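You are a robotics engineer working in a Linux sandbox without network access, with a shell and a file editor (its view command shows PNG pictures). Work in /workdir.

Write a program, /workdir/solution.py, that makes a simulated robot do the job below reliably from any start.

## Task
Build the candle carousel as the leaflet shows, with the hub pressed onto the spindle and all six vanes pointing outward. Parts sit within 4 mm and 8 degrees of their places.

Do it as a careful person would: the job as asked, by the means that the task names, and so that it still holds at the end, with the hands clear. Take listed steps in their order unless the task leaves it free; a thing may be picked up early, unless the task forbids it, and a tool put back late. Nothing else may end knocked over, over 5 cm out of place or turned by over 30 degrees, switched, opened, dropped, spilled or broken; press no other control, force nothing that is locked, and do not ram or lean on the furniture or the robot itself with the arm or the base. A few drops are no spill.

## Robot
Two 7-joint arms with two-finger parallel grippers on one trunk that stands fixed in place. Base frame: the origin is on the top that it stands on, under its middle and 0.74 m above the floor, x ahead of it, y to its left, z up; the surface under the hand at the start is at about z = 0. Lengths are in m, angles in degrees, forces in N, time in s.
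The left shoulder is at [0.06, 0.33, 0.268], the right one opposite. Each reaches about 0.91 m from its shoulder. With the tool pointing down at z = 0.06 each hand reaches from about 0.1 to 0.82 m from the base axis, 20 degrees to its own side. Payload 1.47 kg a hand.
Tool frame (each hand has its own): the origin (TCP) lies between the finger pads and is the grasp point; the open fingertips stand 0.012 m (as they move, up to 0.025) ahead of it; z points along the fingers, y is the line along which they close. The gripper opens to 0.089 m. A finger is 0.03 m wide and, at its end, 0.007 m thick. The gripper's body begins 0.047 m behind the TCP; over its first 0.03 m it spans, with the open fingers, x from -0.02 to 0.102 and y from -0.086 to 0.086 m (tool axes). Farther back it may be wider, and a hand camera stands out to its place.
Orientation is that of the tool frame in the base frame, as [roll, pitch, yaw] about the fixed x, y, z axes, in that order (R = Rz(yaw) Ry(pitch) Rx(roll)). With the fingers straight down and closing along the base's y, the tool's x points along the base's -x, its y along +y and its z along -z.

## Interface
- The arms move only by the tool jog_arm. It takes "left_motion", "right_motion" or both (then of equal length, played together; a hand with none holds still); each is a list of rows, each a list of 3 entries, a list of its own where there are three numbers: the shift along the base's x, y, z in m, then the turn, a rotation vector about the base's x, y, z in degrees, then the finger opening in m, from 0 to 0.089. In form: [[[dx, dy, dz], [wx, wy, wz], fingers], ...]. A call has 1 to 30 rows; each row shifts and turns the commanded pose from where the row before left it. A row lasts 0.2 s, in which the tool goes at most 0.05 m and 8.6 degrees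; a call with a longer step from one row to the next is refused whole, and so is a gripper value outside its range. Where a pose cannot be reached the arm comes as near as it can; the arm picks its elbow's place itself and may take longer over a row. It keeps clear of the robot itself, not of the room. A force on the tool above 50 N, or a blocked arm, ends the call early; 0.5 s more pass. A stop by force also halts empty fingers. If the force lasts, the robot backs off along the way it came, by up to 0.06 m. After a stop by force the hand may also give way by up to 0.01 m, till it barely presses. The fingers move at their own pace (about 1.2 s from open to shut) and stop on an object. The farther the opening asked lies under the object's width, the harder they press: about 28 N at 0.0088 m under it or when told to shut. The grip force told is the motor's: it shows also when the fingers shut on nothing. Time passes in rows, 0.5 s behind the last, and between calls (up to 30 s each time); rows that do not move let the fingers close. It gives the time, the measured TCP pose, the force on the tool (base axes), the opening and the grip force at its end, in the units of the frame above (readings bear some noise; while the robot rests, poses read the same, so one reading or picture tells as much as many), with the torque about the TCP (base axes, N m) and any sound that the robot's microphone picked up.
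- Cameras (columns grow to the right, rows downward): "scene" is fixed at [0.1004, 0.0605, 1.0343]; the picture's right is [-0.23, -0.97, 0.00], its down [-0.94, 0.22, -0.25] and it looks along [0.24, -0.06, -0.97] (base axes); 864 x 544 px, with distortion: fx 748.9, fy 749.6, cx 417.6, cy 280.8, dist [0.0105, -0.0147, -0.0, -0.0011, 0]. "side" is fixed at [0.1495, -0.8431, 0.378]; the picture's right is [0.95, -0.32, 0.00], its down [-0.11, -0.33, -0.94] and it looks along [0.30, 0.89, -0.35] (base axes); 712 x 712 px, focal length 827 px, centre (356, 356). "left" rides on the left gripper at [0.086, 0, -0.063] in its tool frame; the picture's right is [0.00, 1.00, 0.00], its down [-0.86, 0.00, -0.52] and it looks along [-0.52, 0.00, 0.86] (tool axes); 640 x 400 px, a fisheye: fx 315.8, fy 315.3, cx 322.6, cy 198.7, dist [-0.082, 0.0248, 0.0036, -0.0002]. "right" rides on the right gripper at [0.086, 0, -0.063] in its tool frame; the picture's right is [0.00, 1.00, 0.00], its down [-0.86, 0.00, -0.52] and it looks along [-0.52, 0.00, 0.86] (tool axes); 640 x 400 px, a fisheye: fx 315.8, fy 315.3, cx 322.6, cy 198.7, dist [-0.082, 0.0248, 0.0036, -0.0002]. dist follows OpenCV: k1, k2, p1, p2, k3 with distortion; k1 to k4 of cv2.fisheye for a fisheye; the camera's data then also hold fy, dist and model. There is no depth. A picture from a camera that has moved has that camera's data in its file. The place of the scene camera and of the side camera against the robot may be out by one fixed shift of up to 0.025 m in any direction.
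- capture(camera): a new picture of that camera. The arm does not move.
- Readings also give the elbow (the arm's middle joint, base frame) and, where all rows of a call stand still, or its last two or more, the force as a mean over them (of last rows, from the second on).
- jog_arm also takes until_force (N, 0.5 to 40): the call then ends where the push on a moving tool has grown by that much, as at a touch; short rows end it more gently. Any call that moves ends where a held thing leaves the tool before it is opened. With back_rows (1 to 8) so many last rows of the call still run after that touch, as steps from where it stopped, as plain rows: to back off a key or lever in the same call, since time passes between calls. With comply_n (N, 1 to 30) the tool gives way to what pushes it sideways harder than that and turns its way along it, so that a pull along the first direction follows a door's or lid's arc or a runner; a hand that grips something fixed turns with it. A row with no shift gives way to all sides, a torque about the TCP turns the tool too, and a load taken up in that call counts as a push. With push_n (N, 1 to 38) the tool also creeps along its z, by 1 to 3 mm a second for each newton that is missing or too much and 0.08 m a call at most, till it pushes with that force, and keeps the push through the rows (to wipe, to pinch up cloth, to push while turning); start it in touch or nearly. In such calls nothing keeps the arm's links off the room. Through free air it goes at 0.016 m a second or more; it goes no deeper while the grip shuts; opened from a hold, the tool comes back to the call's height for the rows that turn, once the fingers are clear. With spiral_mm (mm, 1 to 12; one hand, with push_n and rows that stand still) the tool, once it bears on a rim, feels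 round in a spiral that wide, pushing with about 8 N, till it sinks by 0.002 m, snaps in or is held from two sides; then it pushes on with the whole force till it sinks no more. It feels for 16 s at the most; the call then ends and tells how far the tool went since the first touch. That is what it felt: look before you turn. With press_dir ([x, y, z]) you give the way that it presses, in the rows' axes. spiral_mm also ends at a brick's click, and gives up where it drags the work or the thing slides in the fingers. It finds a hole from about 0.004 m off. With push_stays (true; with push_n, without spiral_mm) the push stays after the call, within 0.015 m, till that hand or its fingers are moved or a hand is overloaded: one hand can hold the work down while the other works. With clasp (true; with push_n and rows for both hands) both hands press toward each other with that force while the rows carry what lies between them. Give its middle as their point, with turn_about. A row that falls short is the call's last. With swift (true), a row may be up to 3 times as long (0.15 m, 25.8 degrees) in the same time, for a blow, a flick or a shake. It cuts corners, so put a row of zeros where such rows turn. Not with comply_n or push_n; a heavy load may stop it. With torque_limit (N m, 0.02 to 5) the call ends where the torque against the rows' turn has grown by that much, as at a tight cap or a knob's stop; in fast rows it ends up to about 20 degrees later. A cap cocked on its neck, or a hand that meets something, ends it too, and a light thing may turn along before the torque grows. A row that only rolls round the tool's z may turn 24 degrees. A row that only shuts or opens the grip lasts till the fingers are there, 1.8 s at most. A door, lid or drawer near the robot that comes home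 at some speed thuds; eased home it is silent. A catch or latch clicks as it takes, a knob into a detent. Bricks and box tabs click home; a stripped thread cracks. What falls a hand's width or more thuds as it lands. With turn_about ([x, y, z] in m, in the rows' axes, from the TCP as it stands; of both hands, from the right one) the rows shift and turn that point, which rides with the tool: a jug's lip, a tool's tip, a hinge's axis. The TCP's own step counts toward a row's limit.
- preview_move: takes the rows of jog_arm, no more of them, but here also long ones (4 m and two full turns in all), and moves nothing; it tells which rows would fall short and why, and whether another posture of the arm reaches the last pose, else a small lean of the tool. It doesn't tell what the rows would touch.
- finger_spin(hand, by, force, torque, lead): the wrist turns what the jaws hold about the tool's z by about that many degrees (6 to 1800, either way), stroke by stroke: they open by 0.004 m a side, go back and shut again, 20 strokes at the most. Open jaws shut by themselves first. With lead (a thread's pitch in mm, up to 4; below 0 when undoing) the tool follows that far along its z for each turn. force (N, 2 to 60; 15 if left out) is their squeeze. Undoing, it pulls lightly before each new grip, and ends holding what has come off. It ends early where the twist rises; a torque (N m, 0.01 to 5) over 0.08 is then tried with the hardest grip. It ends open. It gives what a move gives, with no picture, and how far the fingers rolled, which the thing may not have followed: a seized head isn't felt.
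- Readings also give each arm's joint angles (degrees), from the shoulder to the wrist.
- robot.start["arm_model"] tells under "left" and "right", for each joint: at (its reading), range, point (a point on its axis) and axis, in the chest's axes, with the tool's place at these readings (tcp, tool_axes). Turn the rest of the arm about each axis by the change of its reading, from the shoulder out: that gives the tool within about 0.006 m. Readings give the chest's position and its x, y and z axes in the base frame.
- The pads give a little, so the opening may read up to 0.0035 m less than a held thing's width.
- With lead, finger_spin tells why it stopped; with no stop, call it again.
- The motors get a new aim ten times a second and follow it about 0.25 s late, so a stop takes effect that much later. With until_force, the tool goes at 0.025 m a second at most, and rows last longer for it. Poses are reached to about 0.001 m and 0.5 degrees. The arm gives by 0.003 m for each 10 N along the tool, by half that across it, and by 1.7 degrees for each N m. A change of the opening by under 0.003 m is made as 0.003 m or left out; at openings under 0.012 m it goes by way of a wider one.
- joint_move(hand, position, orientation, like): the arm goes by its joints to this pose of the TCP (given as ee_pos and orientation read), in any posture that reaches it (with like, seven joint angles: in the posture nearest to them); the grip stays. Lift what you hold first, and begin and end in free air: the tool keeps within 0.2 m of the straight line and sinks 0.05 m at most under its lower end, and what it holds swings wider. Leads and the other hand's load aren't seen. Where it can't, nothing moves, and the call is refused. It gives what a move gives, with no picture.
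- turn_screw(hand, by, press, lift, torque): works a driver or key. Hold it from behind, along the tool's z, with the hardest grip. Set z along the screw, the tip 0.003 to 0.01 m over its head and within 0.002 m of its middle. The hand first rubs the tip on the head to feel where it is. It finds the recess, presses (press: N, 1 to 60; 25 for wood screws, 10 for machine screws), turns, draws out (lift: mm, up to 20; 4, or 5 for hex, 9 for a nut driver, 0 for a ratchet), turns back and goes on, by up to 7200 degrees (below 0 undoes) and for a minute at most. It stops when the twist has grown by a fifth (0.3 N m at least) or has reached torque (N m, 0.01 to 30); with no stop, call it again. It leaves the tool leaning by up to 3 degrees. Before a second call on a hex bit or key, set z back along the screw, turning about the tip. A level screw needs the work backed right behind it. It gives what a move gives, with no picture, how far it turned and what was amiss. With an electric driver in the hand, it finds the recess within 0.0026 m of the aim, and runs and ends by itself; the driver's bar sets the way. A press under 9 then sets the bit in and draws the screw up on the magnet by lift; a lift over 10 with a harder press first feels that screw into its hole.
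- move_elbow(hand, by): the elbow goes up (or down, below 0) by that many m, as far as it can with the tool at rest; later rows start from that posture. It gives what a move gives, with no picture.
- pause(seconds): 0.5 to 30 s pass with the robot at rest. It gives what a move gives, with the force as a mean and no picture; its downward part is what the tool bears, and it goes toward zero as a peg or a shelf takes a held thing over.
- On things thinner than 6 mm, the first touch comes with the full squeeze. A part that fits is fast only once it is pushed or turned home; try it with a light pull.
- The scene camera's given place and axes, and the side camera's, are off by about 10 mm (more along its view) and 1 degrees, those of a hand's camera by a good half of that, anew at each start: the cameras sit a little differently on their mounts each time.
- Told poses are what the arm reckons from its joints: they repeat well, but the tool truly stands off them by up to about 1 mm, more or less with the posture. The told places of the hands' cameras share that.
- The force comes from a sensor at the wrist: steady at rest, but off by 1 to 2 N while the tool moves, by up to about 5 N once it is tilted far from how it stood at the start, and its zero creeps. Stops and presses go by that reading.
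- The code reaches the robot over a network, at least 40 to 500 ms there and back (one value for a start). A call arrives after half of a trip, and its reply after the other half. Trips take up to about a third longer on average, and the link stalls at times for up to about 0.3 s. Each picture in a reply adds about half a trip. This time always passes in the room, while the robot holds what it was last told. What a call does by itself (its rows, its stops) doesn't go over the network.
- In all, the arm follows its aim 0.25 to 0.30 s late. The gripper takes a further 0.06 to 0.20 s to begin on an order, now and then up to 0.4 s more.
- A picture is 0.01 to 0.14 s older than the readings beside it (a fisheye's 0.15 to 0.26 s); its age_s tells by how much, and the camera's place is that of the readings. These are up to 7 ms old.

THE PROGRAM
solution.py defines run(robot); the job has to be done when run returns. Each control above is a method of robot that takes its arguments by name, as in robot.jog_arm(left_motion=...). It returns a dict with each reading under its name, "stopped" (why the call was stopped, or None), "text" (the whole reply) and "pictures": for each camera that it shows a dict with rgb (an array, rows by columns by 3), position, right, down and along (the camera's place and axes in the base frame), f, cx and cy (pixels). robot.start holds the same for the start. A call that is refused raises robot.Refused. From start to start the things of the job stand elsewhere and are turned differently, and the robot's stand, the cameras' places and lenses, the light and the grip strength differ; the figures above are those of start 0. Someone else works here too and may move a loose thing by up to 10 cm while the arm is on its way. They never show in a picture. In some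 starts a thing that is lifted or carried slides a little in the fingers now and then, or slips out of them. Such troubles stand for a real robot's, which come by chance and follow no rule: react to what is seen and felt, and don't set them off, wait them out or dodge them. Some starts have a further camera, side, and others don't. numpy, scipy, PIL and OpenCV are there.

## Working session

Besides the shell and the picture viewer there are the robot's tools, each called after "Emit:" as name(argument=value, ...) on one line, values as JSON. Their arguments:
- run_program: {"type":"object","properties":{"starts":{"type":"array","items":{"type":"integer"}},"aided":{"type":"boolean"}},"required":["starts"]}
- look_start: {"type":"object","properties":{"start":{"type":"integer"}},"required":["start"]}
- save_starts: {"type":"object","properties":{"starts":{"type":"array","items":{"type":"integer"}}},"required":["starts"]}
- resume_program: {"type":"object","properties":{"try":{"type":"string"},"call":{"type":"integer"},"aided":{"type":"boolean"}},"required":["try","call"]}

Start 0 reads:
time: 0.0
left_ee_pos: [0.436, 0.1546, 0.278]
left_orientation: [-179.9, -0.2, -180.0]
left_wrist_force: [0.0, 0.0, 0.0]
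left_ft_torque: [0.0, 0.0, 0.0]
left_finger_gap: 0.0888
left_grasp_force: 0.1
left_joint angles: [39.7, -12.3, -13.5, 121.3, -2.8, 70.9, -152.5]
left_elbow: [0.0579, 0.347, 0.5649]
right_ee_pos: [0.3508, -0.1739, 0.3501]
right_orientation: [-179.9, 0.0, 180.0]
right_wrist_force: [0.0, 0.0, 0.0]
right_ft_torque: [0.0, 0.0, 0.0]
right_finger_gap: 0.0888
right_grasp_force: 0.2
right_joint angles: [62.4, -32.4, -24.6, 123.3, -13.0, 86.8, -138.0]
right_elbow: [0.025, -0.4439, 0.5409]
chest position: [-0.0, 0.0001, 0.2679]
chest axes: [[1.0, 0.0, 0.0], [0.0, 1.0, 0.0], [0.0, 0.0, 1.0]]
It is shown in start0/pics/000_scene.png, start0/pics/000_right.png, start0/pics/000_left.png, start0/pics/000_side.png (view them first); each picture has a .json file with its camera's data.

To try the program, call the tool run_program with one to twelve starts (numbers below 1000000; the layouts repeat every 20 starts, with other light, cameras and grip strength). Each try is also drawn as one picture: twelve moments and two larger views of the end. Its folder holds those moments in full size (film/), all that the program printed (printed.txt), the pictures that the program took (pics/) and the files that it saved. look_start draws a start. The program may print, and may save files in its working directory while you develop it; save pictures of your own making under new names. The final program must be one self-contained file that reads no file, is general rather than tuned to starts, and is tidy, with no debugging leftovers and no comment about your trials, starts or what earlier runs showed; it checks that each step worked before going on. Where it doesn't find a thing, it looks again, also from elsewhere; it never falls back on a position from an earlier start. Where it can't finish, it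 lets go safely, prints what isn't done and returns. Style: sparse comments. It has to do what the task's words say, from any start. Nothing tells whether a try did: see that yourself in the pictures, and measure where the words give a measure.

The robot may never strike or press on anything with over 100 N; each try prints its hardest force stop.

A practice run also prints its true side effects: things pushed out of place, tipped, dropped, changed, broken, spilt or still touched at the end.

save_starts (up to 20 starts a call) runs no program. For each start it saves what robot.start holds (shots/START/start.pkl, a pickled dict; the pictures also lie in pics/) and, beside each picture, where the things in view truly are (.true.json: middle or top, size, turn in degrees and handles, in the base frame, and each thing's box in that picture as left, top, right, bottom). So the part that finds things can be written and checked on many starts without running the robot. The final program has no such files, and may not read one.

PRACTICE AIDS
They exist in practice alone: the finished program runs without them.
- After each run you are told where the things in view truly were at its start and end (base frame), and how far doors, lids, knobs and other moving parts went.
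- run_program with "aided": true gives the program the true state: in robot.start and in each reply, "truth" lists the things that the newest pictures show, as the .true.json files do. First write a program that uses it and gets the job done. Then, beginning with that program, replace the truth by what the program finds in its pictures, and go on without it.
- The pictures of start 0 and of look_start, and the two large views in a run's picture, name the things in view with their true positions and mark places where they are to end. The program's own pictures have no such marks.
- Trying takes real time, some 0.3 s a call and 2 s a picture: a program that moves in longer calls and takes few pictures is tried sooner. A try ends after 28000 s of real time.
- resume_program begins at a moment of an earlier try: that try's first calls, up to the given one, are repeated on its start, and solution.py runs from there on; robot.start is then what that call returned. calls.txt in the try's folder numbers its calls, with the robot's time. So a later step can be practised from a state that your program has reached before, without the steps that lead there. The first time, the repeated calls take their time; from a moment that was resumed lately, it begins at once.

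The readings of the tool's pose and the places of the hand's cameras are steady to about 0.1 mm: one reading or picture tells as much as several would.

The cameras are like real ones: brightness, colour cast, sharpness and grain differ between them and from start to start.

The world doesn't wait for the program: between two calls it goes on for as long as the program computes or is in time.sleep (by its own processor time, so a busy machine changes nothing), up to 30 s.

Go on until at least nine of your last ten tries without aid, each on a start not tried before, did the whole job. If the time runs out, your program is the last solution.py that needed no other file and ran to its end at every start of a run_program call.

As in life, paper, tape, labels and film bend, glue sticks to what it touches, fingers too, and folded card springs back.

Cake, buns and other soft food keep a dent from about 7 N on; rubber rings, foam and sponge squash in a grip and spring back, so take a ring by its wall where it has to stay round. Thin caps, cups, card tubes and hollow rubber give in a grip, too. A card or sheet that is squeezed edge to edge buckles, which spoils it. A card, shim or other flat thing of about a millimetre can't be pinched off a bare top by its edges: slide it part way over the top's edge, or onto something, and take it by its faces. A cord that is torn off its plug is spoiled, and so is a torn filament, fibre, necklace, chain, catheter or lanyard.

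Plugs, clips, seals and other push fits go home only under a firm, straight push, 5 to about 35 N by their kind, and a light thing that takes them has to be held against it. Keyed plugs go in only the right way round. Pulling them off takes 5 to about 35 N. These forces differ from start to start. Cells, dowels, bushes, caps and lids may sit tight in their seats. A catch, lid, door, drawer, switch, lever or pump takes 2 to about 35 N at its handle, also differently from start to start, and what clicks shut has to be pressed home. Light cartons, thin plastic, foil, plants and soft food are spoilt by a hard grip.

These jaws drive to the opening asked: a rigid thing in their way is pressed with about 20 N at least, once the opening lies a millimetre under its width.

```bash
cd /workdir; ls -laR . | head -50; cat start0/pics/*.json; nproc; free -g; python3 -c "import cv2, scipy, numpy; print(cv2.__version__, scipy.__version__, numpy.__version__)"; pip list 2>/dev/null
```

```text
.:
total 16
drwxr-xr-x  4 agent agent 4096 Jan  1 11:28 .
drwxr-xr-x 22 root  root  4096 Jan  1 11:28 ..
drwxr-xr-x  2 agent agent 4096 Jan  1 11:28 pics
drwxr-xr-x  3 agent agent 4096 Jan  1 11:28 start0

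./pics:
total 8
drwxr-xr-x 2 agent agent 4096 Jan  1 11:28 .
drwxr-xr-x 4 agent agent 4096 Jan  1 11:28 ..

./start0:
total 12
drwxr-xr-x 3 agent agent 4096 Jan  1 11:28 .
drwxr-xr-x 4 agent agent 4096 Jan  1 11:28 ..
drwxr-xr-x 2 agent agent 4096 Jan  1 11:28 pics

./start0/pics:
total 2128
drwxr-xr-x 2 agent agent   4096 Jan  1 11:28 .
drwxr-xr-x 3 agent agent   4096 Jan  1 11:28 ..
-rw-r--r-- 1 agent agent    270 Jan  1  1970 000_left.json
-rw-r--r-- 1 agent agent 391024 Jan  1  1970 000_left.png
-rw-r--r-- 1 agent agent    272 Jan  1  1970 000_right.json
-rw-r--r-- 1 agent agent 398094 Jan  1  1970 000_right.png
-rw-r--r-- 1 agent agent    276 Jan  1  1970 000_scene.json
-rw-r--r-- 1 agent agent 617083 Jan  1  1970 000_scene.png
-rw-r--r-- 1 agent agent    197 Jan  1  1970 000_side.json
-rw-r--r-- 1 agent agent 739071 Jan  1  1970 000_side.png
{"position": [0.3501, 0.1543, 0.3414], "right": [0.001, 1.0, -0.0027], "down": [0.8577, 0.0004, 0.5142], "along": [0.5142, -0.0028, -0.8577], "f": 315.8, "cx": 322.6, "cy": 198.7, "fy": 315.3, "dist": [-0.082, 0.0248, 0.0036, -0.0002], "model": "fisheye", "age_s": 0.19}{"position": [0.2637, -0.1745, 0.4129], "right": [0.0024, 1.0, -0.0021], "down": [0.8556, -0.001, 0.5176], "along": [0.5176, -0.003, -0.8556], "f": 315.8, "cx": 322.6, "cy": 198.7, "fy": 315.3, "dist": [-0.082, 0.0248, 0.0036, -0.0002], "model": "fisheye", "age_s": 0.193}{"position": [0.1004, 0.0605, 1.0343], "right": [-0.2263, -0.9741, 0.0], "down": [-0.9431, 0.2191, -0.2503], "along": [0.2438, -0.0566, -0.9682], "f": 748.9, "cx": 417.6, "cy": 280.8, "fy": 749.6, "dist": [0.0105, -0.0147, -0.0, -0.0011, 0], "model": "radial", "age_s": 0.104}{"position": [0.1495, -0.8431, 0.378], "right": [0.949, -0.3154, 0.0], "down": [-0.1104, -0.3323, -0.9367], "along": [0.2954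, 0.8889, -0.3502], "f": 827.0, "cx": 356.0, "cy": 356.0, "age_s": 0.083}2
               total        used        free      shared  buff/cache   available
Mem:               3           0           3           0           0           3
Swap:              0           0           0
4.12.0 1.16.1 2.3.5
```

View /workdir/start0/pics/000_scene.png

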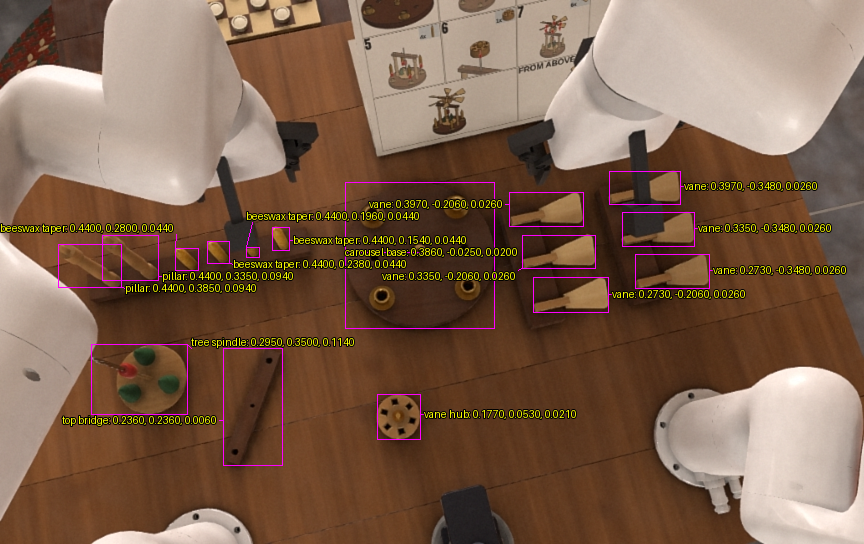

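View /workdir/start0/pics/000_right.png

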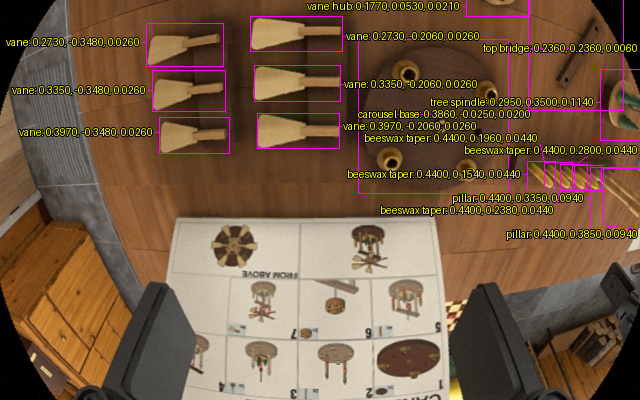

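View /workdir/start0/pics/000_left.png

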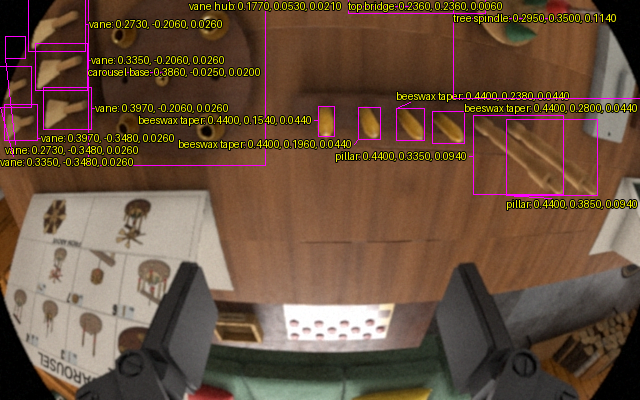

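View /workdir/start0/pics/000_side.png

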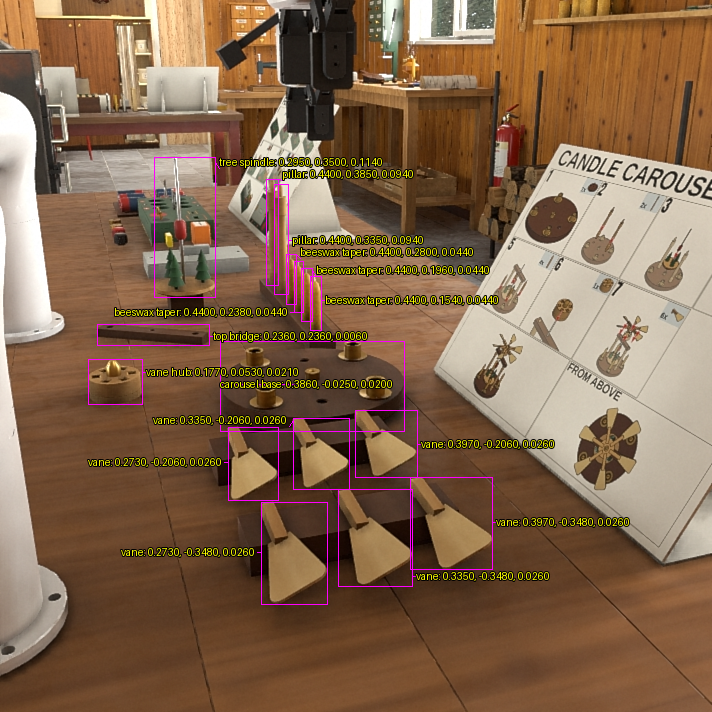

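Emit:
save_starts(starts=[0,1,2,3,4,5,6,7,8,9,10,11,12,13,14,15,16,17,18,19])

```text
shots/0: start.pkl, pics/000_scene.true.json, pics/000_right.true.json, pics/000_left.true.json, pics/000_side.true.json
shots/1: start.pkl, pics/000_scene.true.json, pics/000_right.true.json, pics/000_left.true.json, pics/000_side.true.json
shots/2: start.pkl, pics/000_scene.true.json, pics/000_right.true.json, pics/000_left.true.json, pics/000_side.true.json
shots/3: start.pkl, pics/000_scene.true.json, pics/000_right.true.json, pics/000_left.true.json, pics/000_side.true.json
shots/4: start.pkl, pics/000_scene.true.json, pics/000_right.true.json, pics/000_left.true.json, pics/000_side.true.json
shots/5: start.pkl, pics/000_scene.true.json, pics/000_right.true.json, pics/000_left.true.json, pics/000_side.true.json
shots/6: start.pkl, pics/000_scene.true.json, pics/000_right.true.json, pics/000_left.true.json, pics/000_side.true.json
shots/7: start.pkl, pics/000_scene.true.json, pics/000_right.true.json, pics/000_left.true.json, pics/000_side.true.json
shots/8: start.pkl, pics/000_scene.true.json, pics/000_right.true.json, pics/000_left.true.json, pics/000_side.true.json
shots/9: start.pkl, pics/000_scene.true.json, pics/000_right.true.json, pics/000_left.true.json, pics/000_side.true.json
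shots/10: start.pkl, pics/000_scene.true.json, pics/000_right.true.json, pics/000_left.true.json, pics/000_side.true.json
shots/11: start.pkl, pics/000_scene.true.json, pics/000_right.true.json, pics/000_left.true.json, pics/000_side.true.json
shots/12: start.pkl, pics/000_scene.true.json, pics/000_right.true.json, pics/000_left.true.json, pics/000_side.true.json
shots/13: start.pkl, pics/000_scene.true.json, pics/000_right.true.json, pics/000_left.true.json, pics/000_side.true.json
shots/14: start.pkl, pics/000_scene.true.json, pics/000_right.true.json, pics/000_left.true.json, pics/000_side.true.json
shots/15: start.pkl, pics/000_scene.true.json, pics/000_right.true.json, pics/000_left.true.json, pics/000_side.true.json
shots/16: start.pkl, pics/000_scene.true.json, pics/000_right.true.json, pics/000_left.true.json, pics/000_side.true.json
shots/17: start.pkl, pics/000_scene.true.json, pics/000_right.true.json, pics/000_left.true.json, pics/000_side.true.json
shots/18: start.pkl, pics/000_scene.true.json, pics/000_right.true.json, pics/000_left.true.json, pics/000_side.true.json
shots/19: start.pkl, pics/000_scene.true.json, pics/000_right.true.json, pics/000_left.true.json, pics/000_side.true.json
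```

```bash
cd /workdir; ls shots/0 shots/0/pics; cat shots/0/pics/000_scene.true.json; python3 -c "
import pickle
s=pickle.load(open('shots/0/start.pkl','rb'))
for k,v in s.items():
    if k=='pictures':
        for c,p in v.items(): print(c,{a:(b if a!='rgb' else b.shape) for a,b in p.items()})
    else: print(k,repr(v))
"
```

```text
shots/0:
pics
start.pkl

shots/0/pics:
000_left.json
000_left.png
000_left.true.json
000_right.json
000_right.png
000_right.true.json
000_scene.json
000_scene.png
000_scene.true.json
000_side.json
000_side.png
000_side.true.json
{"time_s": 0.0, "things": [{"name": "carousel base", "centre": [0.386, -0.025, 0.02], "size": [0.204, 0.204, 0.04], "yaw": -96.0, "tilt": 0, "foot_top_z": [0.0, 0.04], "box": [345, 182, 494, 328]}, {"name": "pillar", "centre": [0.44, 0.385, 0.094], "size": [0.018, 0.018, 0.177], "yaw": -90.0, "tilt": 0, "foot_top_z": [0.005, 0.182], "box": [58, 244, 121, 287]}, {"name": "pillar", "centre": [0.44, 0.335, 0.094], "size": [0.018, 0.018, 0.177], "yaw": -90.0, "tilt": 0, "foot_top_z": [0.005, 0.182], "box": [102, 235, 158, 280]}, {"name": "beeswax taper", "centre": [0.44, 0.28, 0.044], "size": [0.014, 0.014, 0.08], "yaw": -90.0, "tilt": 0, "foot_top_z": [0.004, 0.084], "box": [175, 248, 198, 270]}, {"name": "beeswax taper", "centre": [0.44, 0.238, 0.044], "size": [0.014, 0.014, 0.08], "yaw": -90.0, "tilt": 0, "foot_top_z": [0.004, 0.084], "box": [207, 241, 229, 263]}, {"name": "beeswax taper", "centre": [0.44, 0.196, 0.044], "size": [0.014, 0.014, 0.08], "yaw": -90.0, "tilt": 0, "foot_top_z": [0.004, 0.084], "box": [246, 247, 259, 257]}, {"name": "beeswax taper", "centre": [0.44, 0.154, 0.044], "size": [0.014, 0.014, 0.08], "yaw": -90.0, "tilt": 0, "foot_top_z": [0.004, 0.084], "box": [272, 227, 289, 250]}, {"name":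 "tree spindle", "centre": [0.295, 0.35, 0.114], "size": [0.088, 0.088, 0.22], "yaw": -90.0, "tilt": 0, "foot_top_z": [0.004, 0.224], "box": [91, 344, 187, 414]}, {"name": "top bridge", "centre": [0.236, 0.236, 0.006], "size": [0.152, 0.022, 0.012], "yaw": -31.0, "tilt": 0, "foot_top_z": [0.0, 0.012], "box": [223, 348, 282, 465]}, {"name": "vane", "centre": [0.273, -0.206, 0.026], "size": [0.101, 0.039, 0.031], "yaw": -90.0, "tilt": 3, "foot_top_z": [0.008, 0.044], "box": [533, 277, 608, 312]}, {"name": "vane", "centre": [0.335, -0.206, 0.026], "size": [0.101, 0.039, 0.031], "yaw": -90.0, "tilt": 3, "foot_top_z": [0.008, 0.044], "box": [522, 235, 595, 268]}, {"name": "vane", "centre": [0.397, -0.206, 0.026], "size": [0.101, 0.039, 0.031], "yaw": -90.0, "tilt": 3, "foot_top_z": [0.008, 0.044], "box": [509, 192, 583, 226]}, {"name": "vane", "centre": [0.273, -0.348, 0.026], "size": [0.101, 0.039, 0.031], "yaw": -90.0, "tilt": 3, "foot_top_z": [0.008, 0.044], "box": [635, 254, 709, 288]}, {"name": "vane", "centre": [0.335, -0.348, 0.026], "size": [0.101, 0.039, 0.031], "yaw": -90.0, "tilt": 3, "foot_top_z": [0.008, 0.044], "box": [622, 212, 694, 246]}, {"name": "vane", "centre": [0.397, -0.348, 0.026], "size": [0.101, 0.039, 0.031], "yaw": -90.0, "tilt": 3, "foot_top_z": [0.008, 0.044], "box": [609, 171, 680, 204]}, {"name": "vane hub", "centre": [0.177, 0.053, 0.021], "size": [0.056, 0.056, 0.041], "yaw": -120.0, "tilt": 0, "foot_top_z": [0.0, 0.041], "box": [377, 394, 420, 439]}]}stopped None
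text 'time: 0.0\nleft_ee_pos: [0.436, 0.1546, 0.278]\nleft_orientation: [-179.9, -0.2, -180.0]\nleft_wrist_force: [0.0, 0.0, 0.0]\nleft_ft_torque: [0.0, 0.0, 0.0]\nleft_finger_gap: 0.0888\nleft_grasp_force: 0.1\nleft_joint angles: [39.7, -12.3, -13.5, 121.3, -2.8, 70.9, -152.5]\nleft_elbow: [0.0579, 0.347, 0.5649]\nright_ee_pos: [0.3508, -0.1739, 0.3501]\nright_orientation: [-179.9, 0.0, 180.0]\nright_wrist_force: [0.0, 0.0, 0.0]\nright_ft_torque: [0.0, 0.0, 0.0]\nright_finger_gap: 0.0888\nright_grasp_force: 0.2\nright_joint angles: [62.4, -32.4, -24.6, 123.3, -13.0, 86.8, -138.0]\nright_elbow: [0.025, -0.4439, 0.5409]\nchest position: [-0.0, 0.0001, 0.2679]\nchest axes: [[1.0, 0.0, 0.0], [0.0, 1.0, 0.0], [0.0, 0.0, 1.0]]'
time 0.0
left_ee_pos [0.436, 0.1546, 0.278]
left_orientation [-179.9, -0.2, -180.0]
left_wrist_force [0.0, 0.0, 0.0]
left_ft_torque [0.0, 0.0, 0.0]
left_finger_gap 0.0888
left_grasp_force 0.1
left_joint angles [39.7, -12.3, -13.5, 121.3, -2.8, 70.9, -152.5]
left_elbow [0.0579, 0.347, 0.5649]
right_ee_pos [0.3508, -0.1739, 0.3501]
right_orientation [-179.9, 0.0, 180.0]
right_wrist_force [0.0, 0.0, 0.0]
right_ft_torque [0.0, 0.0, 0.0]
right_finger_gap 0.0888
right_grasp_force 0.2
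right_joint angles [62.4, -32.4, -24.6, 123.3, -13.0, 86.8, -138.0]
right_elbow [0.025, -0.4439, 0.5409]
chest position [-0.0, 0.0001, 0.2679]
chest axes [[1.0, 0.0, 0.0], [0.0, 1.0, 0.0], [0.0, 0.0, 1.0]]
scene {'position': array([0.1004, 0.0605, 1.0343]), 'right': array([-0.2263, -0.9741,  0.    ]), 'down': array([-0.9431,  0.2191, -0.2503]), 'along': array([ 0.2438, -0.0566, -0.9682]), 'f': 748.9, 'cx': 417.6, 'cy': 280.8, 'fy': 749.6, 'dist': array([ 0.0105, -0.0147, -0.    , -0.0011,  0.    ]), 'model': 'radial', 'age_s': 0.104, 'rgb': (544, 864, 3)}
right {'position': array([ 0.2637, -0.1745,  0.4129]), 'right': array([ 0.0024,  1.    , -0.0021]), 'down': array([ 0.8556, -0.001 ,  0.5176]), 'along': array([ 0.5176, -0.003 , -0.8556]), 'f': 315.8, 'cx': 322.6, 'cy': 198.7, 'fy': 315.3, 'dist': array([-0.082 ,  0.0248,  0.0036, -0.0002]), 'model': 'fisheye', 'age_s': 0.193, 'rgb': (400, 640, 3)}
left {'position': array([0.3501, 0.1543, 0.3414]), 'right': array([ 0.001 ,  1.    , -0.0027]), 'down': array([8.577e-01, 4.000e-04, 5.142e-01]), 'along': array([ 0.5142, -0.0028, -0.8577]), 'f': 315.8, 'cx': 322.6, 'cy': 198.7, 'fy': 315.3, 'dist': array([-0.082 ,  0.0248,  0.0036, -0.0002]), 'model': 'fisheye', 'age_s': 0.19, 'rgb': (400, 640, 3)}
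side {'position': array([ 0.1495, -0.8431,  0.378 ]), 'right': array([ 0.949 , -0.3154,  0.    ]), 'down': array([-0.1104, -0.3323, -0.9367]), 'along': array([ 0.2954,  0.8889, -0.3502]), 'f': 827.0, 'cx': 356.0, 'cy': 356.0, 'age_s': 0.083, 'rgb': (712, 712, 3)}
arm_model {'left': {'at': [39.69, -12.31, -13.47, 121.32, -2.84, 70.85, -152.51], 'range': [[-175.0, 175.0], [-116.0, 118.0], [-175.0, 175.0], [-3.0, 181.0], [-175.0, 175.0], [-95.0, 178.0], [-175.0, 175.0]], 'point': [[0.06, 0.33, 0.0], [0.06, 0.33, 0.0], [0.0119, 0.3699, 0.2863], [0.0581, 0.3475, 0.2972], [0.3694, 0.19, 0.257], [0.3694, 0.19, 0.257], [0.4365, 0.1548, 0.1598]], 'axis': [[0.0, 0.0, -1.0], [0.6386, 0.7696, 0.0], [0.1641, -0.1362, -0.977], [0.4458, 0.8938, -0.0497], [-0.8371, 0.4359, 0.3306], [0.461, 0.8874, -0.0029], [0.0038, 0.0013, 1.0]], 'slides': [False, False, False, False, False, False, False], 'tcp': [0.4359, 0.1546, 0.01], 'tool_axes': [[-1.0, -0.0007, 0.0038], [-0.0007, 1.0, -0.0013], [-0.0038, -0.0013, -1.0]]}, 'right': {'at': [62.41, -32.41, -24.62, 123.32, -12.97, 86.78, -137.99], 'range': [[-175.0, 175.0], [-116.0, 118.0], [-175.0, 175.0], [-3.0, 181.0], [-175.0, 175.0], [-95.0, 178.0], [-175.0, 175.0]], 'point': [[0.06, -0.33, 0.0], [0.06, -0.33, 0.0], [-0.0127, -0.4692, 0.2474], [0.0253, -0.4436, 0.273], [0.2942, -0.2248, 0.329], [0.2942, -0.2248, 0.329], [0.3507, -0.174, 0.2319]], 'axis': [[0.0, 0.0, 1.0], [-0.8863, 0.4631, 0.0], [-0.2482, -0.475, 0.8442], [-0.6428, 0.7328, 0.2233], [0.7419, 0.6681, -0.0567], [-0.6692, 0.7431, -0.0009], [0.0001, -0.001, -1.0]], 'slides': [False, False, False, False, False, False, False], 'tcp': [0.3507, -0.1742, 0.0821], 'tool_axes': [[-1.0, 0.0001, -0.0001], [0.0001, 1.0, -0.001], [0.0001, -0.001, -1.0]]}}
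```

```bash
cd /workdir; cat > truth.py <<'E'
import json,glob,sys
def truth(s):
    out={}
    for f in glob.glob(f'/workdir/shots/{s}/pics/*.true.json'):
        for t in json.load(open(f))['things']:
            out[(t['name'],tuple(t['centre']))]=t
    return sorted(out.values(),key=lambda t:(t['name'],t['centre']))
if __name__=='__main__':
  import pickle
  for s in range(20):
    st=pickle.load(open(f'/workdir/shots/{s}/start.pkl','rb'))
    print('==',s,st['left_ee_pos'],st['right_ee_pos'],st['chest position'],list(st['pictures']),st['pictures']['scene']['position'])
    for t in truth(s): print('  ',t['name'],t['centre'],t['size'],t['yaw'],t['tilt'],t['foot_top_z'])
E
python3 truth.py | head -150
```

```text
== 0 [0.436, 0.1546, 0.278] [0.3508, -0.1739, 0.3501] [-0.0, 0.0001, 0.2679] ['scene', 'right', 'left', 'side'] [0.1004 0.0605 1.0343]
   beeswax taper [0.44, 0.154, 0.044] [0.014, 0.014, 0.08] -90.0 0 [0.004, 0.084]
   beeswax taper [0.44, 0.196, 0.044] [0.014, 0.014, 0.08] -90.0 0 [0.004, 0.084]
   beeswax taper [0.44, 0.238, 0.044] [0.014, 0.014, 0.08] -90.0 0 [0.004, 0.084]
   beeswax taper [0.44, 0.28, 0.044] [0.014, 0.014, 0.08] -90.0 0 [0.004, 0.084]
   carousel base [0.386, -0.025, 0.02] [0.204, 0.204, 0.04] -96.0 0 [0.0, 0.04]
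   pillar [0.44, 0.335, 0.094] [0.018, 0.018, 0.177] -90.0 0 [0.005, 0.182]
   pillar [0.44, 0.385, 0.094] [0.018, 0.018, 0.177] -90.0 0 [0.005, 0.182]
   top bridge [0.236, 0.236, 0.006] [0.152, 0.022, 0.012] -31.0 0 [0.0, 0.012]
   tree spindle [0.295, 0.35, 0.114] [0.088, 0.088, 0.22] -90.0 0 [0.004, 0.224]
   vane [0.273, -0.348, 0.026] [0.101, 0.039, 0.031] -90.0 3 [0.008, 0.044]
   vane [0.273, -0.206, 0.026] [0.101, 0.039, 0.031] -90.0 3 [0.008, 0.044]
   vane [0.335, -0.348, 0.026] [0.101, 0.039, 0.031] -90.0 3 [0.008, 0.044]
   vane [0.335, -0.206, 0.026] [0.101, 0.039, 0.031] -90.0 3 [0.008, 0.044]
   vane [0.397, -0.348, 0.026] [0.101, 0.039, 0.031] -90.0 3 [0.008, 0.044]
   vane [0.397, -0.206, 0.026] [0.101, 0.039, 0.031] -90.0 3 [0.008, 0.044]
   vane hub [0.177, 0.053, 0.021] [0.056, 0.056, 0.041] -120.0 0 [0.0, 0.041]
== 1 [0.4142, 0.2065, 0.2648] [0.4234, -0.1867, 0.2831] [-0.0, -0.0, 0.2679] ['scene', 'right', 'left', 'side'] [ 0.1303 -0.1005  1.0672]
   beeswax taper [0.44, 0.154, 0.044] [0.014, 0.014, 0.08] -90.0 0 [0.004, 0.084]
   beeswax taper [0.44, 0.196, 0.044] [0.014, 0.014, 0.08] -90.0 0 [0.004, 0.084]
   beeswax taper [0.44, 0.238, 0.044] [0.014, 0.014, 0.08] -90.0 0 [0.004, 0.084]
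   beeswax taper [0.44, 0.28, 0.044] [0.014, 0.014, 0.08] -90.0 0 [0.004, 0.084]
   carousel base [0.326, -0.022, 0.02] [0.204, 0.204, 0.04] -88.0 0 [0.0, 0.04]
   pillar [0.44, 0.335, 0.094] [0.018, 0.018, 0.177] -90.0 0 [0.005, 0.182]
   pillar [0.44, 0.385, 0.094] [0.018, 0.018, 0.177] -90.0 0 [0.005, 0.182]
   top bridge [0.282, 0.244, 0.006] [0.152, 0.022, 0.012] -13.0 0 [0.0, 0.012]
   tree spindle [0.295, 0.35, 0.114] [0.088, 0.088, 0.22] -90.0 0 [0.004, 0.224]
   vane [0.273, -0.348, 0.026] [0.101, 0.039, 0.031] -90.0 3 [0.008, 0.044]
   vane [0.273, -0.206, 0.026] [0.101, 0.039, 0.031] -90.0 3 [0.008, 0.044]
   vane [0.335, -0.348, 0.026] [0.101, 0.039, 0.031] -90.0 3 [0.008, 0.044]
   vane [0.335, -0.206, 0.026] [0.101, 0.039, 0.031] -90.0 3 [0.008, 0.044]
   vane [0.397, -0.348, 0.026] [0.101, 0.039, 0.031] -90.0 3 [0.008, 0.044]
   vane [0.397, -0.206, 0.026] [0.101, 0.039, 0.031] -90.0 3 [0.008, 0.044]
   vane hub [0.249, 0.136, 0.021] [0.056, 0.056, 0.041] -106.0 0 [0.0, 0.041]
== 2 [0.4402, 0.1423, 0.2931] [0.4127, -0.211, 0.2553] [0.0, 0.0002, 0.268] ['scene', 'right', 'left', 'side'] [-0.0248 -0.0344  1.0392]
   beeswax taper [0.44, 0.154, 0.044] [0.014, 0.014, 0.08] -90.0 0 [0.004, 0.084]
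   beeswax taper [0.44, 0.196, 0.044] [0.014, 0.014, 0.08] -90.0 0 [0.004, 0.084]
   beeswax taper [0.44, 0.238, 0.044] [0.014, 0.014, 0.08] -90.0 0 [0.004, 0.084]
   beeswax taper [0.44, 0.28, 0.044] [0.014, 0.014, 0.08] -90.0 0 [0.004, 0.084]
   carousel base [0.377, -0.01, 0.02] [0.204, 0.204, 0.04] -96.0 0 [0.0, 0.04]
   pillar [0.44, 0.335, 0.094] [0.018, 0.018, 0.177] -90.0 0 [0.005, 0.182]
   pillar [0.44, 0.385, 0.094] [0.018, 0.018, 0.177] -90.0 0 [0.005, 0.182]
   top bridge [0.273, 0.232, 0.006] [0.152, 0.022, 0.012] 9.0 0 [0.0, 0.012]
   tree spindle [0.295, 0.35, 0.114] [0.088, 0.088, 0.22] -90.0 0 [0.004, 0.224]
   vane [0.273, -0.348, 0.026] [0.101, 0.039, 0.031] -90.0 3 [0.008, 0.044]
   vane [0.273, -0.206, 0.026] [0.101, 0.039, 0.031] -90.0 3 [0.008, 0.044]
   vane [0.335, -0.348, 0.026] [0.101, 0.039, 0.031] -90.0 3 [0.008, 0.044]
   vane [0.335, -0.206, 0.026] [0.101, 0.039, 0.031] -90.0 3 [0.008, 0.044]
   vane [0.397, -0.348, 0.026] [0.101, 0.039, 0.031] -90.0 3 [0.008, 0.044]
   vane [0.397, -0.206, 0.026] [0.101, 0.039, 0.031] -90.0 3 [0.008, 0.044]
   vane hub [0.204, 0.145, 0.021] [0.056, 0.056, 0.041] -101.0 0 [0.0, 0.041]
== 3 [0.4241, 0.1851, 0.2788] [0.4346, -0.1582, 0.2869] [0.0002, 0.0, 0.268] ['scene', 'right', 'left', 'side'] [-0.0012  0.0183  1.0263]
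   beeswax taper [0.44, 0.154, 0.044] [0.014, 0.014, 0.08] -90.0 0 [0.004, 0.084]
   beeswax taper [0.44, 0.196, 0.044] [0.014, 0.014, 0.08] -90.0 0 [0.004, 0.084]
   beeswax taper [0.44, 0.238, 0.044] [0.014, 0.014, 0.08] -90.0 0 [0.004, 0.084]
   beeswax taper [0.44, 0.28, 0.044] [0.014, 0.014, 0.08] -90.0 0 [0.004, 0.084]
   carousel base [0.319, -0.007, 0.02] [0.204, 0.204, 0.04] -87.0 0 [0.0, 0.04]
   pillar [0.44, 0.335, 0.094] [0.018, 0.018, 0.177] -90.0 0 [0.005, 0.182]
   pillar [0.44, 0.385, 0.094] [0.018, 0.018, 0.177] -90.0 0 [0.005, 0.182]
   top bridge [0.189, 0.216, 0.006] [0.152, 0.022, 0.012] 26.0 0 [0.0, 0.012]
   tree spindle [0.295, 0.35, 0.114] [0.088, 0.088, 0.22] -90.0 0 [0.004, 0.224]
   vane [0.273, -0.348, 0.026] [0.101, 0.039, 0.031] -90.0 3 [0.008, 0.044]
   vane [0.273, -0.206, 0.026] [0.101, 0.039, 0.031] -90.0 3 [0.008, 0.044]
   vane [0.335, -0.348, 0.026] [0.101, 0.039, 0.031] -90.0 3 [0.008, 0.044]
   vane [0.335, -0.206, 0.026] [0.101, 0.039, 0.031] -90.0 3 [0.008, 0.044]
   vane [0.397, -0.348, 0.026] [0.101, 0.039, 0.031] -90.0 3 [0.008, 0.044]
   vane [0.397, -0.206, 0.026] [0.101, 0.039, 0.031] -90.0 3 [0.008, 0.044]
   vane hub [0.156, 0.032, 0.021] [0.056, 0.056, 0.041] -74.0 0 [0.0, 0.041]
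== 4 [0.4536, 0.1998, 0.3059] [0.4091, -0.2171, 0.2894] [0.0001, -0.0, 0.2678] ['scene', 'right', 'left', 'side'] [ 0.2281 -0.1737  1.0919]
   beeswax taper [0.44, 0.154, 0.044] [0.014, 0.014, 0.08] -90.0 0 [0.004, 0.084]
   beeswax taper [0.44, 0.196, 0.044] [0.014, 0.014, 0.08] -90.0 0 [0.004, 0.084]
   beeswax taper [0.44, 0.238, 0.044] [0.014, 0.014, 0.08] -90.0 0 [0.004, 0.084]
   beeswax taper [0.44, 0.28, 0.044] [0.014, 0.014, 0.08] -90.0 0 [0.004, 0.084]
   carousel base [0.38, -0.021, 0.02] [0.204, 0.204, 0.04] -99.0 0 [0.0, 0.04]
   pillar [0.44, 0.335, 0.094] [0.018, 0.018, 0.177] -90.0 0 [0.005, 0.182]
   pillar [0.44, 0.385, 0.094] [0.018, 0.018, 0.177] -90.0 0 [0.005, 0.182]
   top bridge [0.296, 0.223, 0.006] [0.152, 0.022, 0.012] -2.0 0 [0.0, 0.012]
   tree spindle [0.295, 0.35, 0.114] [0.088, 0.088, 0.22] -90.0 0 [0.004, 0.224]
   vane [0.273, -0.348, 0.026] [0.101, 0.039, 0.031] -90.0 3 [0.008, 0.044]
   vane [0.273, -0.206, 0.026] [0.101, 0.039, 0.031] -90.0 3 [0.008, 0.044]
   vane [0.335, -0.348, 0.026] [0.101, 0.039, 0.031] -90.0 3 [0.008, 0.044]
   vane [0.335, -0.206, 0.026] [0.101, 0.039, 0.031] -90.0 3 [0.008, 0.044]
   vane [0.397, -0.348, 0.026] [0.101, 0.039, 0.031] -90.0 3 [0.008, 0.044]
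   vane [0.397, -0.206, 0.026] [0.101, 0.039, 0.031] -90.0 3 [0.008, 0.044]
   vane hub [0.17, 0.127, 0.021] [0.056, 0.056, 0.041] -59.0 0 [0.0, 0.041]
== 5 [0.4141, 0.2069, 0.2848] [0.362, -0.147, 0.3094] [0.0001, 0.0002, 0.2681] ['scene', 'right', 'left', 'side'] [ 0.046 -0.049  1.015]
   beeswax taper [0.44, 0.154, 0.044] [0.014, 0.014, 0.08] -90.0 0 [0.004, 0.084]
   beeswax taper [0.44, 0.196, 0.044] [0.014, 0.014, 0.08] -90.0 0 [0.004, 0.084]
   beeswax taper [0.44, 0.238, 0.044] [0.014, 0.014, 0.08] -90.0 0 [0.004, 0.084]
   beeswax taper [0.44, 0.28, 0.044] [0.014, 0.014, 0.08] -90.0 0 [0.004, 0.084]
   carousel base [0.334, 0.005, 0.02] [0.204, 0.204, 0.04] -90.0 0 [0.0, 0.04]
   pillar [0.44, 0.335, 0.094] [0.018, 0.018, 0.177] -90.0 0 [0.005, 0.182]
   pillar [0.44, 0.385, 0.094] [0.018, 0.018, 0.177] -90.0 0 [0.005, 0.182]
   top bridge [0.318, 0.227, 0.006] [0.152, 0.022, 0.012] -9.0 0 [0.0, 0.012]
   tree spindle [0.295, 0.35, 0.114] [0.088, 0.088, 0.22] -90.0 0 [0.004, 0.224]
   vane [0.273, -0.348, 0.026] [0.101, 0.039, 0.031] -90.0 3 [0.008, 0.044]
   vane [0.273, -0.206, 0.026] [0.101, 0.039, 0.031] -90.0 3 [0.008, 0.044]
   vane [0.335, -0.348, 0.026] [0.101, 0.039, 0.031] -90.0 3 [0.008, 0.044]
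   vane [0.335, -0.206, 0.026] [0.101, 0.039, 0.031] -90.0 3 [0.008, 0.044]
   vane [0.397, -0.348, 0.026] [0.101, 0.039, 0.031] -90.0 3 [0.008, 0.044]
   vane [0.397, -0.206, 0.026] [0.101, 0.039, 0.031] -90.0 3 [0.008, 0.044]
   vane hub [0.274, 0.161, 0.021] [0.056, 0.056, 0.041] -90.0 0 [0.0, 0.041]
== 6 [0.4342, 0.1604, 0.2715] [0.435, -0.1586, 0.2965] [0.0, -0.0001, 0.2679] ['scene', 'right', 'left', 'side'] [-0.0501  0.0842  1.0313]
   beeswax taper [0.44, 0.154, 0.044] [0.014, 0.014, 0.08] -90.0 0 [0.004, 0.084]
   beeswax taper [0.44, 0.196, 0.044] [0.014, 0.014, 0.08] -90.0 0 [0.004, 0.084]
   beeswax taper [0.44, 0.238, 0.044] [0.014, 0.014, 0.08] -90.0 0 [0.004, 0.084]
   beeswax taper [0.44, 0.28, 0.044] [0.014, 0.014, 0.08] -90.0 0 [0.004, 0.084]
   carousel base [0.317, -0.017, 0.02] [0.204, 0.204, 0.04] -99.0 0 [0.0, 0.04]
   pillar [0.44, 0.335, 0.094] [0.018, 0.018, 0.177] -90.0 0 [0.005, 0.182]
   pillar [0.44, 0.385, 0.094] [0.018, 0.018, 0.177] -90.0 0 [0.005, 0.182]
   top bridge [0.235, 0.201, 0.006] [0.152, 0.022, 0.012] -31.0 0 [0.0, 0.012]
   tree spindle [0.295, 0.35, 0.114] [0.088, 0.088, 0.22] -90.0 0 [0.004, 0.224]
   vane [0.273, -0.348, 0.026] [0.101, 0.039, 0.031] -90.0 3 [0.008, 0.044]
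   vane [0.273, -0.206, 0.026] [0.101, 0.039, 0.031] -90.0 3 [0.008, 0.044]
   vane [0.335, -0.348, 0.026] [0.101, 0.039, 0.031] -90.0 3 [0.008, 0.044]
   vane [0.335, -0.206, 0.026] [0.101, 0.039, 0.031] -90.0 3 [0.008, 0.044]
   vane [0.397, -0.348, 0.026] [0.101, 0.039, 0.031] -90.0 3 [0.008, 0.044]
   vane [0.397, -0.206, 0.026] [0.101, 0.039, 0.031] -90.0 3 [0.008, 0.044]
   vane hub [0.131, 0.059, 0.021] [0.056, 0.056, 0.041] -91.0 0 [0.0, 0.041]
== 7 [0.4288, 0.1724, 0.2993] [0.4165, -0.2019, 0.3131] [-0.0001, 0.0002, 0.2679] ['scene', 'right', 'left', 'side'] [ 0.0247 -0.004   1.0697]
   beeswax taper [0.44, 0.154, 0.044] [0.014, 0.014, 0.08] -90.0 0 [0.004, 0.084]
   beeswax taper [0.44, 0.196, 0.044] [0.014, 0.014, 0.08] -90.0 0 [0.004, 0.084]
   beeswax taper [0.44, 0.238, 0.044] [0.014, 0.014, 0.08] -90.0 0 [0.004, 0.084]
   beeswax taper [0.44, 0.28, 0.044] [0.014, 0.014, 0.08] -90.0 0 [0.004, 0.084]
   carousel base [0.375, -0.009, 0.02] [0.204, 0.204, 0.04] -97.0 0 [0.0, 0.04]
   pillar [0.44, 0.335, 0.094] [0.018, 0.018, 0.177] -90.0 0 [0.005, 0.182]
   pillar [0.44, 0.385, 0.094] [0.018, 0.018, 0.177] -90.0 0 [0.005, 0.182]
   top bridge [0.321, 0.258, 0.006] [0.152, 0.022, 0.012] 1.0 0 [0.0, 0.012]
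   tree spindle [0.295, 0.35, 0.114] [0.088, 0.088, 0.22] -90.0 0 [0.004, 0.224]
   vane [0.273, -0.348, 0.026] [0.101, 0.039, 0.031] -90.0 3 [0.008, 0.044]
   vane [0.273, -0.206, 0.026] [0.101, 0.039, 0.031] -90.0 3 [0.008, 0.044]
   vane [0.335, -0.348, 0.026] [0.101, 0.039, 0.031] -90.0 3 [0.008, 0.044]
   vane [0.335, -0.206, 0.026] [0.101, 0.039, 0.031] -90.0 3 [0.008, 0.044]
   vane [0.397, -0.348, 0.026] [0.101, 0.039, 0.031] -90.0 3 [0.008, 0.044]
   vane [0.397, -0.206, 0.026] [0.101, 0.039, 0.031] -90.0 3 [0.008, 0.044]
   vane hub [0.168, 0.132, 0.021] [0.056, 0.056, 0.041] -97.0 0 [0.0, 0.041]
== 8 [0.3686, 0.1319, 0.3484] [0.4366, -0.1536, 0.263] [0.0, -0.0, 0.2677] ['scene', 'right', 'left', 'side'] [ 0.0325 -0.0708  0.996 ]
   beeswax taper [0.44, 0.154, 0.044] [0.014, 0.014, 0.08] -90.0 0 [0.004, 0.084]
   beeswax taper [0.44, 0.196, 0.044] [0.014, 0.014, 0.08] -90.0 0 [0.004, 0.084]
   beeswax taper [0.44, 0.238, 0.044] [0.014, 0.014, 0.08] -90.0 0 [0.004, 0.084]
   beeswax taper [0.44, 0.28, 0.044] [0.014, 0.014, 0.08] -90.0 0 [0.004, 0.084]
   carousel base [0.351, -0.008, 0.02] [0.204, 0.204, 0.04] -82.0 0 [0.0, 0.04]
   pillar [0.44, 0.335, 0.094] [0.018, 0.018, 0.177] -90.0 0 [0.005, 0.182]
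   pillar [0.44, 0.385, 0.094] [0.018, 0.018, 0.177] -90.0 0 [0.005, 0.182]
   top bridge [0.324, 0.256, 0.006] [0.152, 0.022, 0.012] 17.0 0 [0.0, 0.012]
   tree spindle [0.295, 0.35, 0.114] [0.088, 0.088, 0.22] -90.0 0 [0.004, 0.224]
   vane [0.273, -0.348, 0.026] [0.101, 0.039, 0.031] -90.0 3 [0.008, 0.044]
   vane [0.273, -0.206, 0.026] [0.101, 0.039, 0.031] -90.0 3 [0.008, 0.044]
   vane [0.335, -0.348, 0.026] [0.101, 0.039, 0.031] -90.0 3 [0.008, 0.044]
   vane [0.335, -0.206, 0.026] [0.101, 0.039, 0.031] -90.0 3 [0.008, 0.044]Traceback (most recent call last):
  File "/workdir/truth.py", line 13, in <module>
    for t in truth(s): print('  ',t['name'],t['centre'],t['size'],t['yaw'],t['tilt'],t['foot_top_z'])
                       ~~~~~^^^^^^^^^^^^^^^^^^^^^^^^^^^^^^^^^^^^^^^^^^^^^^^^^^^^^^^^^^^^^^^^^^^^^^^^^
BrokenPipeError: [Errno 32] Broken pipe
```

```bash
cd /workdir; mkdir -p v; python3 -c "
from PIL import Image
for k in range(4):
    W=Image.new('RGB',(864*2,544*3))
    for i in range(5):
        s=k*5+i
        W.paste(Image.open(f'shots/{s}/pics/000_scene.png'),((i%2)*864,(i//2)*544))
    W.save(f'v/scene{k}.png')
im=Image.open('shots/0/pics/000_side.png').crop((420,120,712,580)).resize((292*3,460*3),Image.LANCZOS); im.save('v/leaf.png')
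"
```

```text
(no output)
```

```bash
cd /workdir; python3 - <<'E'
from truth import truth
import pickle
ref=None
for s in range(20):
    st=pickle.load(open(f'/workdir/shots/{s}/start.pkl','rb'))
    T=truth(s)
    fixed=[(t['name'],t['centre'],t['size'],t['yaw']) for t in T if t['name'] in('vane','pillar','beeswax taper','tree spindle')]
    if ref is None: ref=fixed
    print(s,fixed==ref,len(T),[(t['name'][:9],t['centre'][:2],t['yaw'],t['size']) for t in T if t['name'] not in('vane','pillar','beeswax taper','tree spindle')],len(st['pictures']), st['pictures']['scene']['rgb'].shape)
E
```

```text
0 True 16 [('carousel ', [0.386, -0.025], -96.0, [0.204, 0.204, 0.04]), ('top bridg', [0.236, 0.236], -31.0, [0.152, 0.022, 0.012]), ('vane hub', [0.177, 0.053], -120.0, [0.056, 0.056, 0.041])] 4 (544, 864, 3)
1 True 16 [('carousel ', [0.326, -0.022], -88.0, [0.204, 0.204, 0.04]), ('top bridg', [0.282, 0.244], -13.0, [0.152, 0.022, 0.012]), ('vane hub', [0.249, 0.136], -106.0, [0.056, 0.056, 0.041])] 4 (544, 864, 3)
2 True 16 [('carousel ', [0.377, -0.01], -96.0, [0.204, 0.204, 0.04]), ('top bridg', [0.273, 0.232], 9.0, [0.152, 0.022, 0.012]), ('vane hub', [0.204, 0.145], -101.0, [0.056, 0.056, 0.041])] 4 (544, 864, 3)
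3 True 16 [('carousel ', [0.319, -0.007], -87.0, [0.204, 0.204, 0.04]), ('top bridg', [0.189, 0.216], 26.0, [0.152, 0.022, 0.012]), ('vane hub', [0.156, 0.032], -74.0, [0.056, 0.056, 0.041])] 4 (544, 864, 3)
4 True 16 [('carousel ', [0.38, -0.021], -99.0, [0.204, 0.204, 0.04]), ('top bridg', [0.296, 0.223], -2.0, [0.152, 0.022, 0.012]), ('vane hub', [0.17, 0.127], -59.0, [0.056, 0.056, 0.041])] 4 (544, 864, 3)
5 True 16 [('carousel ', [0.334, 0.005], -90.0, [0.204, 0.204, 0.04]), ('top bridg', [0.318, 0.227], -9.0, [0.152, 0.022, 0.012]), ('vane hub', [0.274, 0.161], -90.0, [0.056, 0.056, 0.041])] 4 (544, 864, 3)
6 True 16 [('carousel ', [0.317, -0.017], -99.0, [0.204, 0.204, 0.04]), ('top bridg', [0.235, 0.201], -31.0, [0.152, 0.022, 0.012]), ('vane hub', [0.131, 0.059], -91.0, [0.056, 0.056, 0.041])] 4 (544, 864, 3)
7 True 16 [('carousel ', [0.375, -0.009], -97.0, [0.204, 0.204, 0.04]), ('top bridg', [0.321, 0.258], 1.0, [0.152, 0.022, 0.012]), ('vane hub', [0.168, 0.132], -97.0, [0.056, 0.056, 0.041])] 4 (544, 864, 3)
8 True 16 [('carousel ', [0.351, -0.008], -82.0, [0.204, 0.204, 0.04]), ('top bridg', [0.324, 0.256], 17.0, [0.152, 0.022, 0.012]), ('vane hub', [0.258, 0.153], -86.0, [0.056, 0.056, 0.041])] 4 (544, 864, 3)
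9 True 16 [('carousel ', [0.308, -0.015], -95.0, [0.204, 0.204, 0.04]), ('top bridg', [0.313, 0.229], -11.0, [0.152, 0.022, 0.012]), ('vane hub', [0.215, 0.143], -87.0, [0.056, 0.056, 0.041])] 4 (544, 864, 3)
10 True 16 [('carousel ', [0.308, -0.025], -94.0, [0.204, 0.204, 0.04]), ('top bridg', [0.255, 0.249], -2.0, [0.152, 0.022, 0.012]), ('vane hub', [0.18, 0.148], -69.0, [0.056, 0.056, 0.041])] 4 (544, 864, 3)
11 True 16 [('carousel ', [0.298, -0.017], -89.0, [0.204, 0.204, 0.04]), ('top bridg', [0.282, 0.245], 2.0, [0.152, 0.022, 0.012]), ('vane hub', [0.14, 0.038], -95.0, [0.056, 0.056, 0.041])] 4 (544, 864, 3)
12 True 16 [('carousel ', [0.304, -0.016], -78.0, [0.204, 0.204, 0.04]), ('top bridg', [0.304, 0.257], -14.0, [0.152, 0.022, 0.012]), ('vane hub', [0.263, 0.15], -91.0, [0.056, 0.056, 0.041])] 4 (544, 864, 3)
13 True 16 [('carousel ', [0.347, -0.023], -88.0, [0.204, 0.204, 0.04]), ('top bridg', [0.309, 0.16], 2.0, [0.152, 0.022, 0.012]), ('vane hub', [0.178, 0.074], -65.0, [0.056, 0.056, 0.041])] 4 (544, 864, 3)
14 True 16 [('carousel ', [0.336, -0.018], -89.0, [0.204, 0.204, 0.04]), ('top bridg', [0.312, 0.181], 26.0, [0.152, 0.022, 0.012]), ('vane hub', [0.189, 0.133], -95.0, [0.056, 0.056, 0.041])] 4 (544, 864, 3)
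15 True 16 [('carousel ', [0.36, -0.018], -95.0, [0.204, 0.204, 0.04]), ('top bridg', [0.234, 0.223], -18.0, [0.152, 0.022, 0.012]), ('vane hub', [0.189, 0.105], -125.0, [0.056, 0.056, 0.041])] 4 (544, 864, 3)
16 True 16 [('carousel ', [0.329, -0.017], -87.0, [0.204, 0.204, 0.04]), ('top bridg', [0.285, 0.253], 4.0, [0.152, 0.022, 0.012]), ('vane hub', [0.194, 0.154], -81.0, [0.056, 0.056, 0.041])] 4 (544, 864, 3)
17 True 16 [('carousel ', [0.345, -0.003], -91.0, [0.204, 0.204, 0.04]), ('top bridg', [0.211, 0.233], 4.0, [0.152, 0.022, 0.012]), ('vane hub', [0.334, 0.152], -79.0, [0.056, 0.056, 0.041])] 4 (544, 864, 3)
18 True 16 [('carousel ', [0.314, -0.018], -78.0, [0.204, 0.204, 0.04]), ('top bridg', [0.247, 0.245], 6.0, [0.152, 0.022, 0.012]), ('vane hub', [0.252, 0.154], -91.0, [0.056, 0.056, 0.041])] 4 (544, 864, 3)
19 True 16 [('carousel ', [0.372, -0.017], -94.0, [0.204, 0.204, 0.04]), ('top bridg', [0.29, 0.209], -21.0, [0.152, 0.022, 0.012]), ('vane hub', [0.188, 0.109], -114.0, [0.056, 0.056, 0.041])] 4 (544, 864, 3)
```

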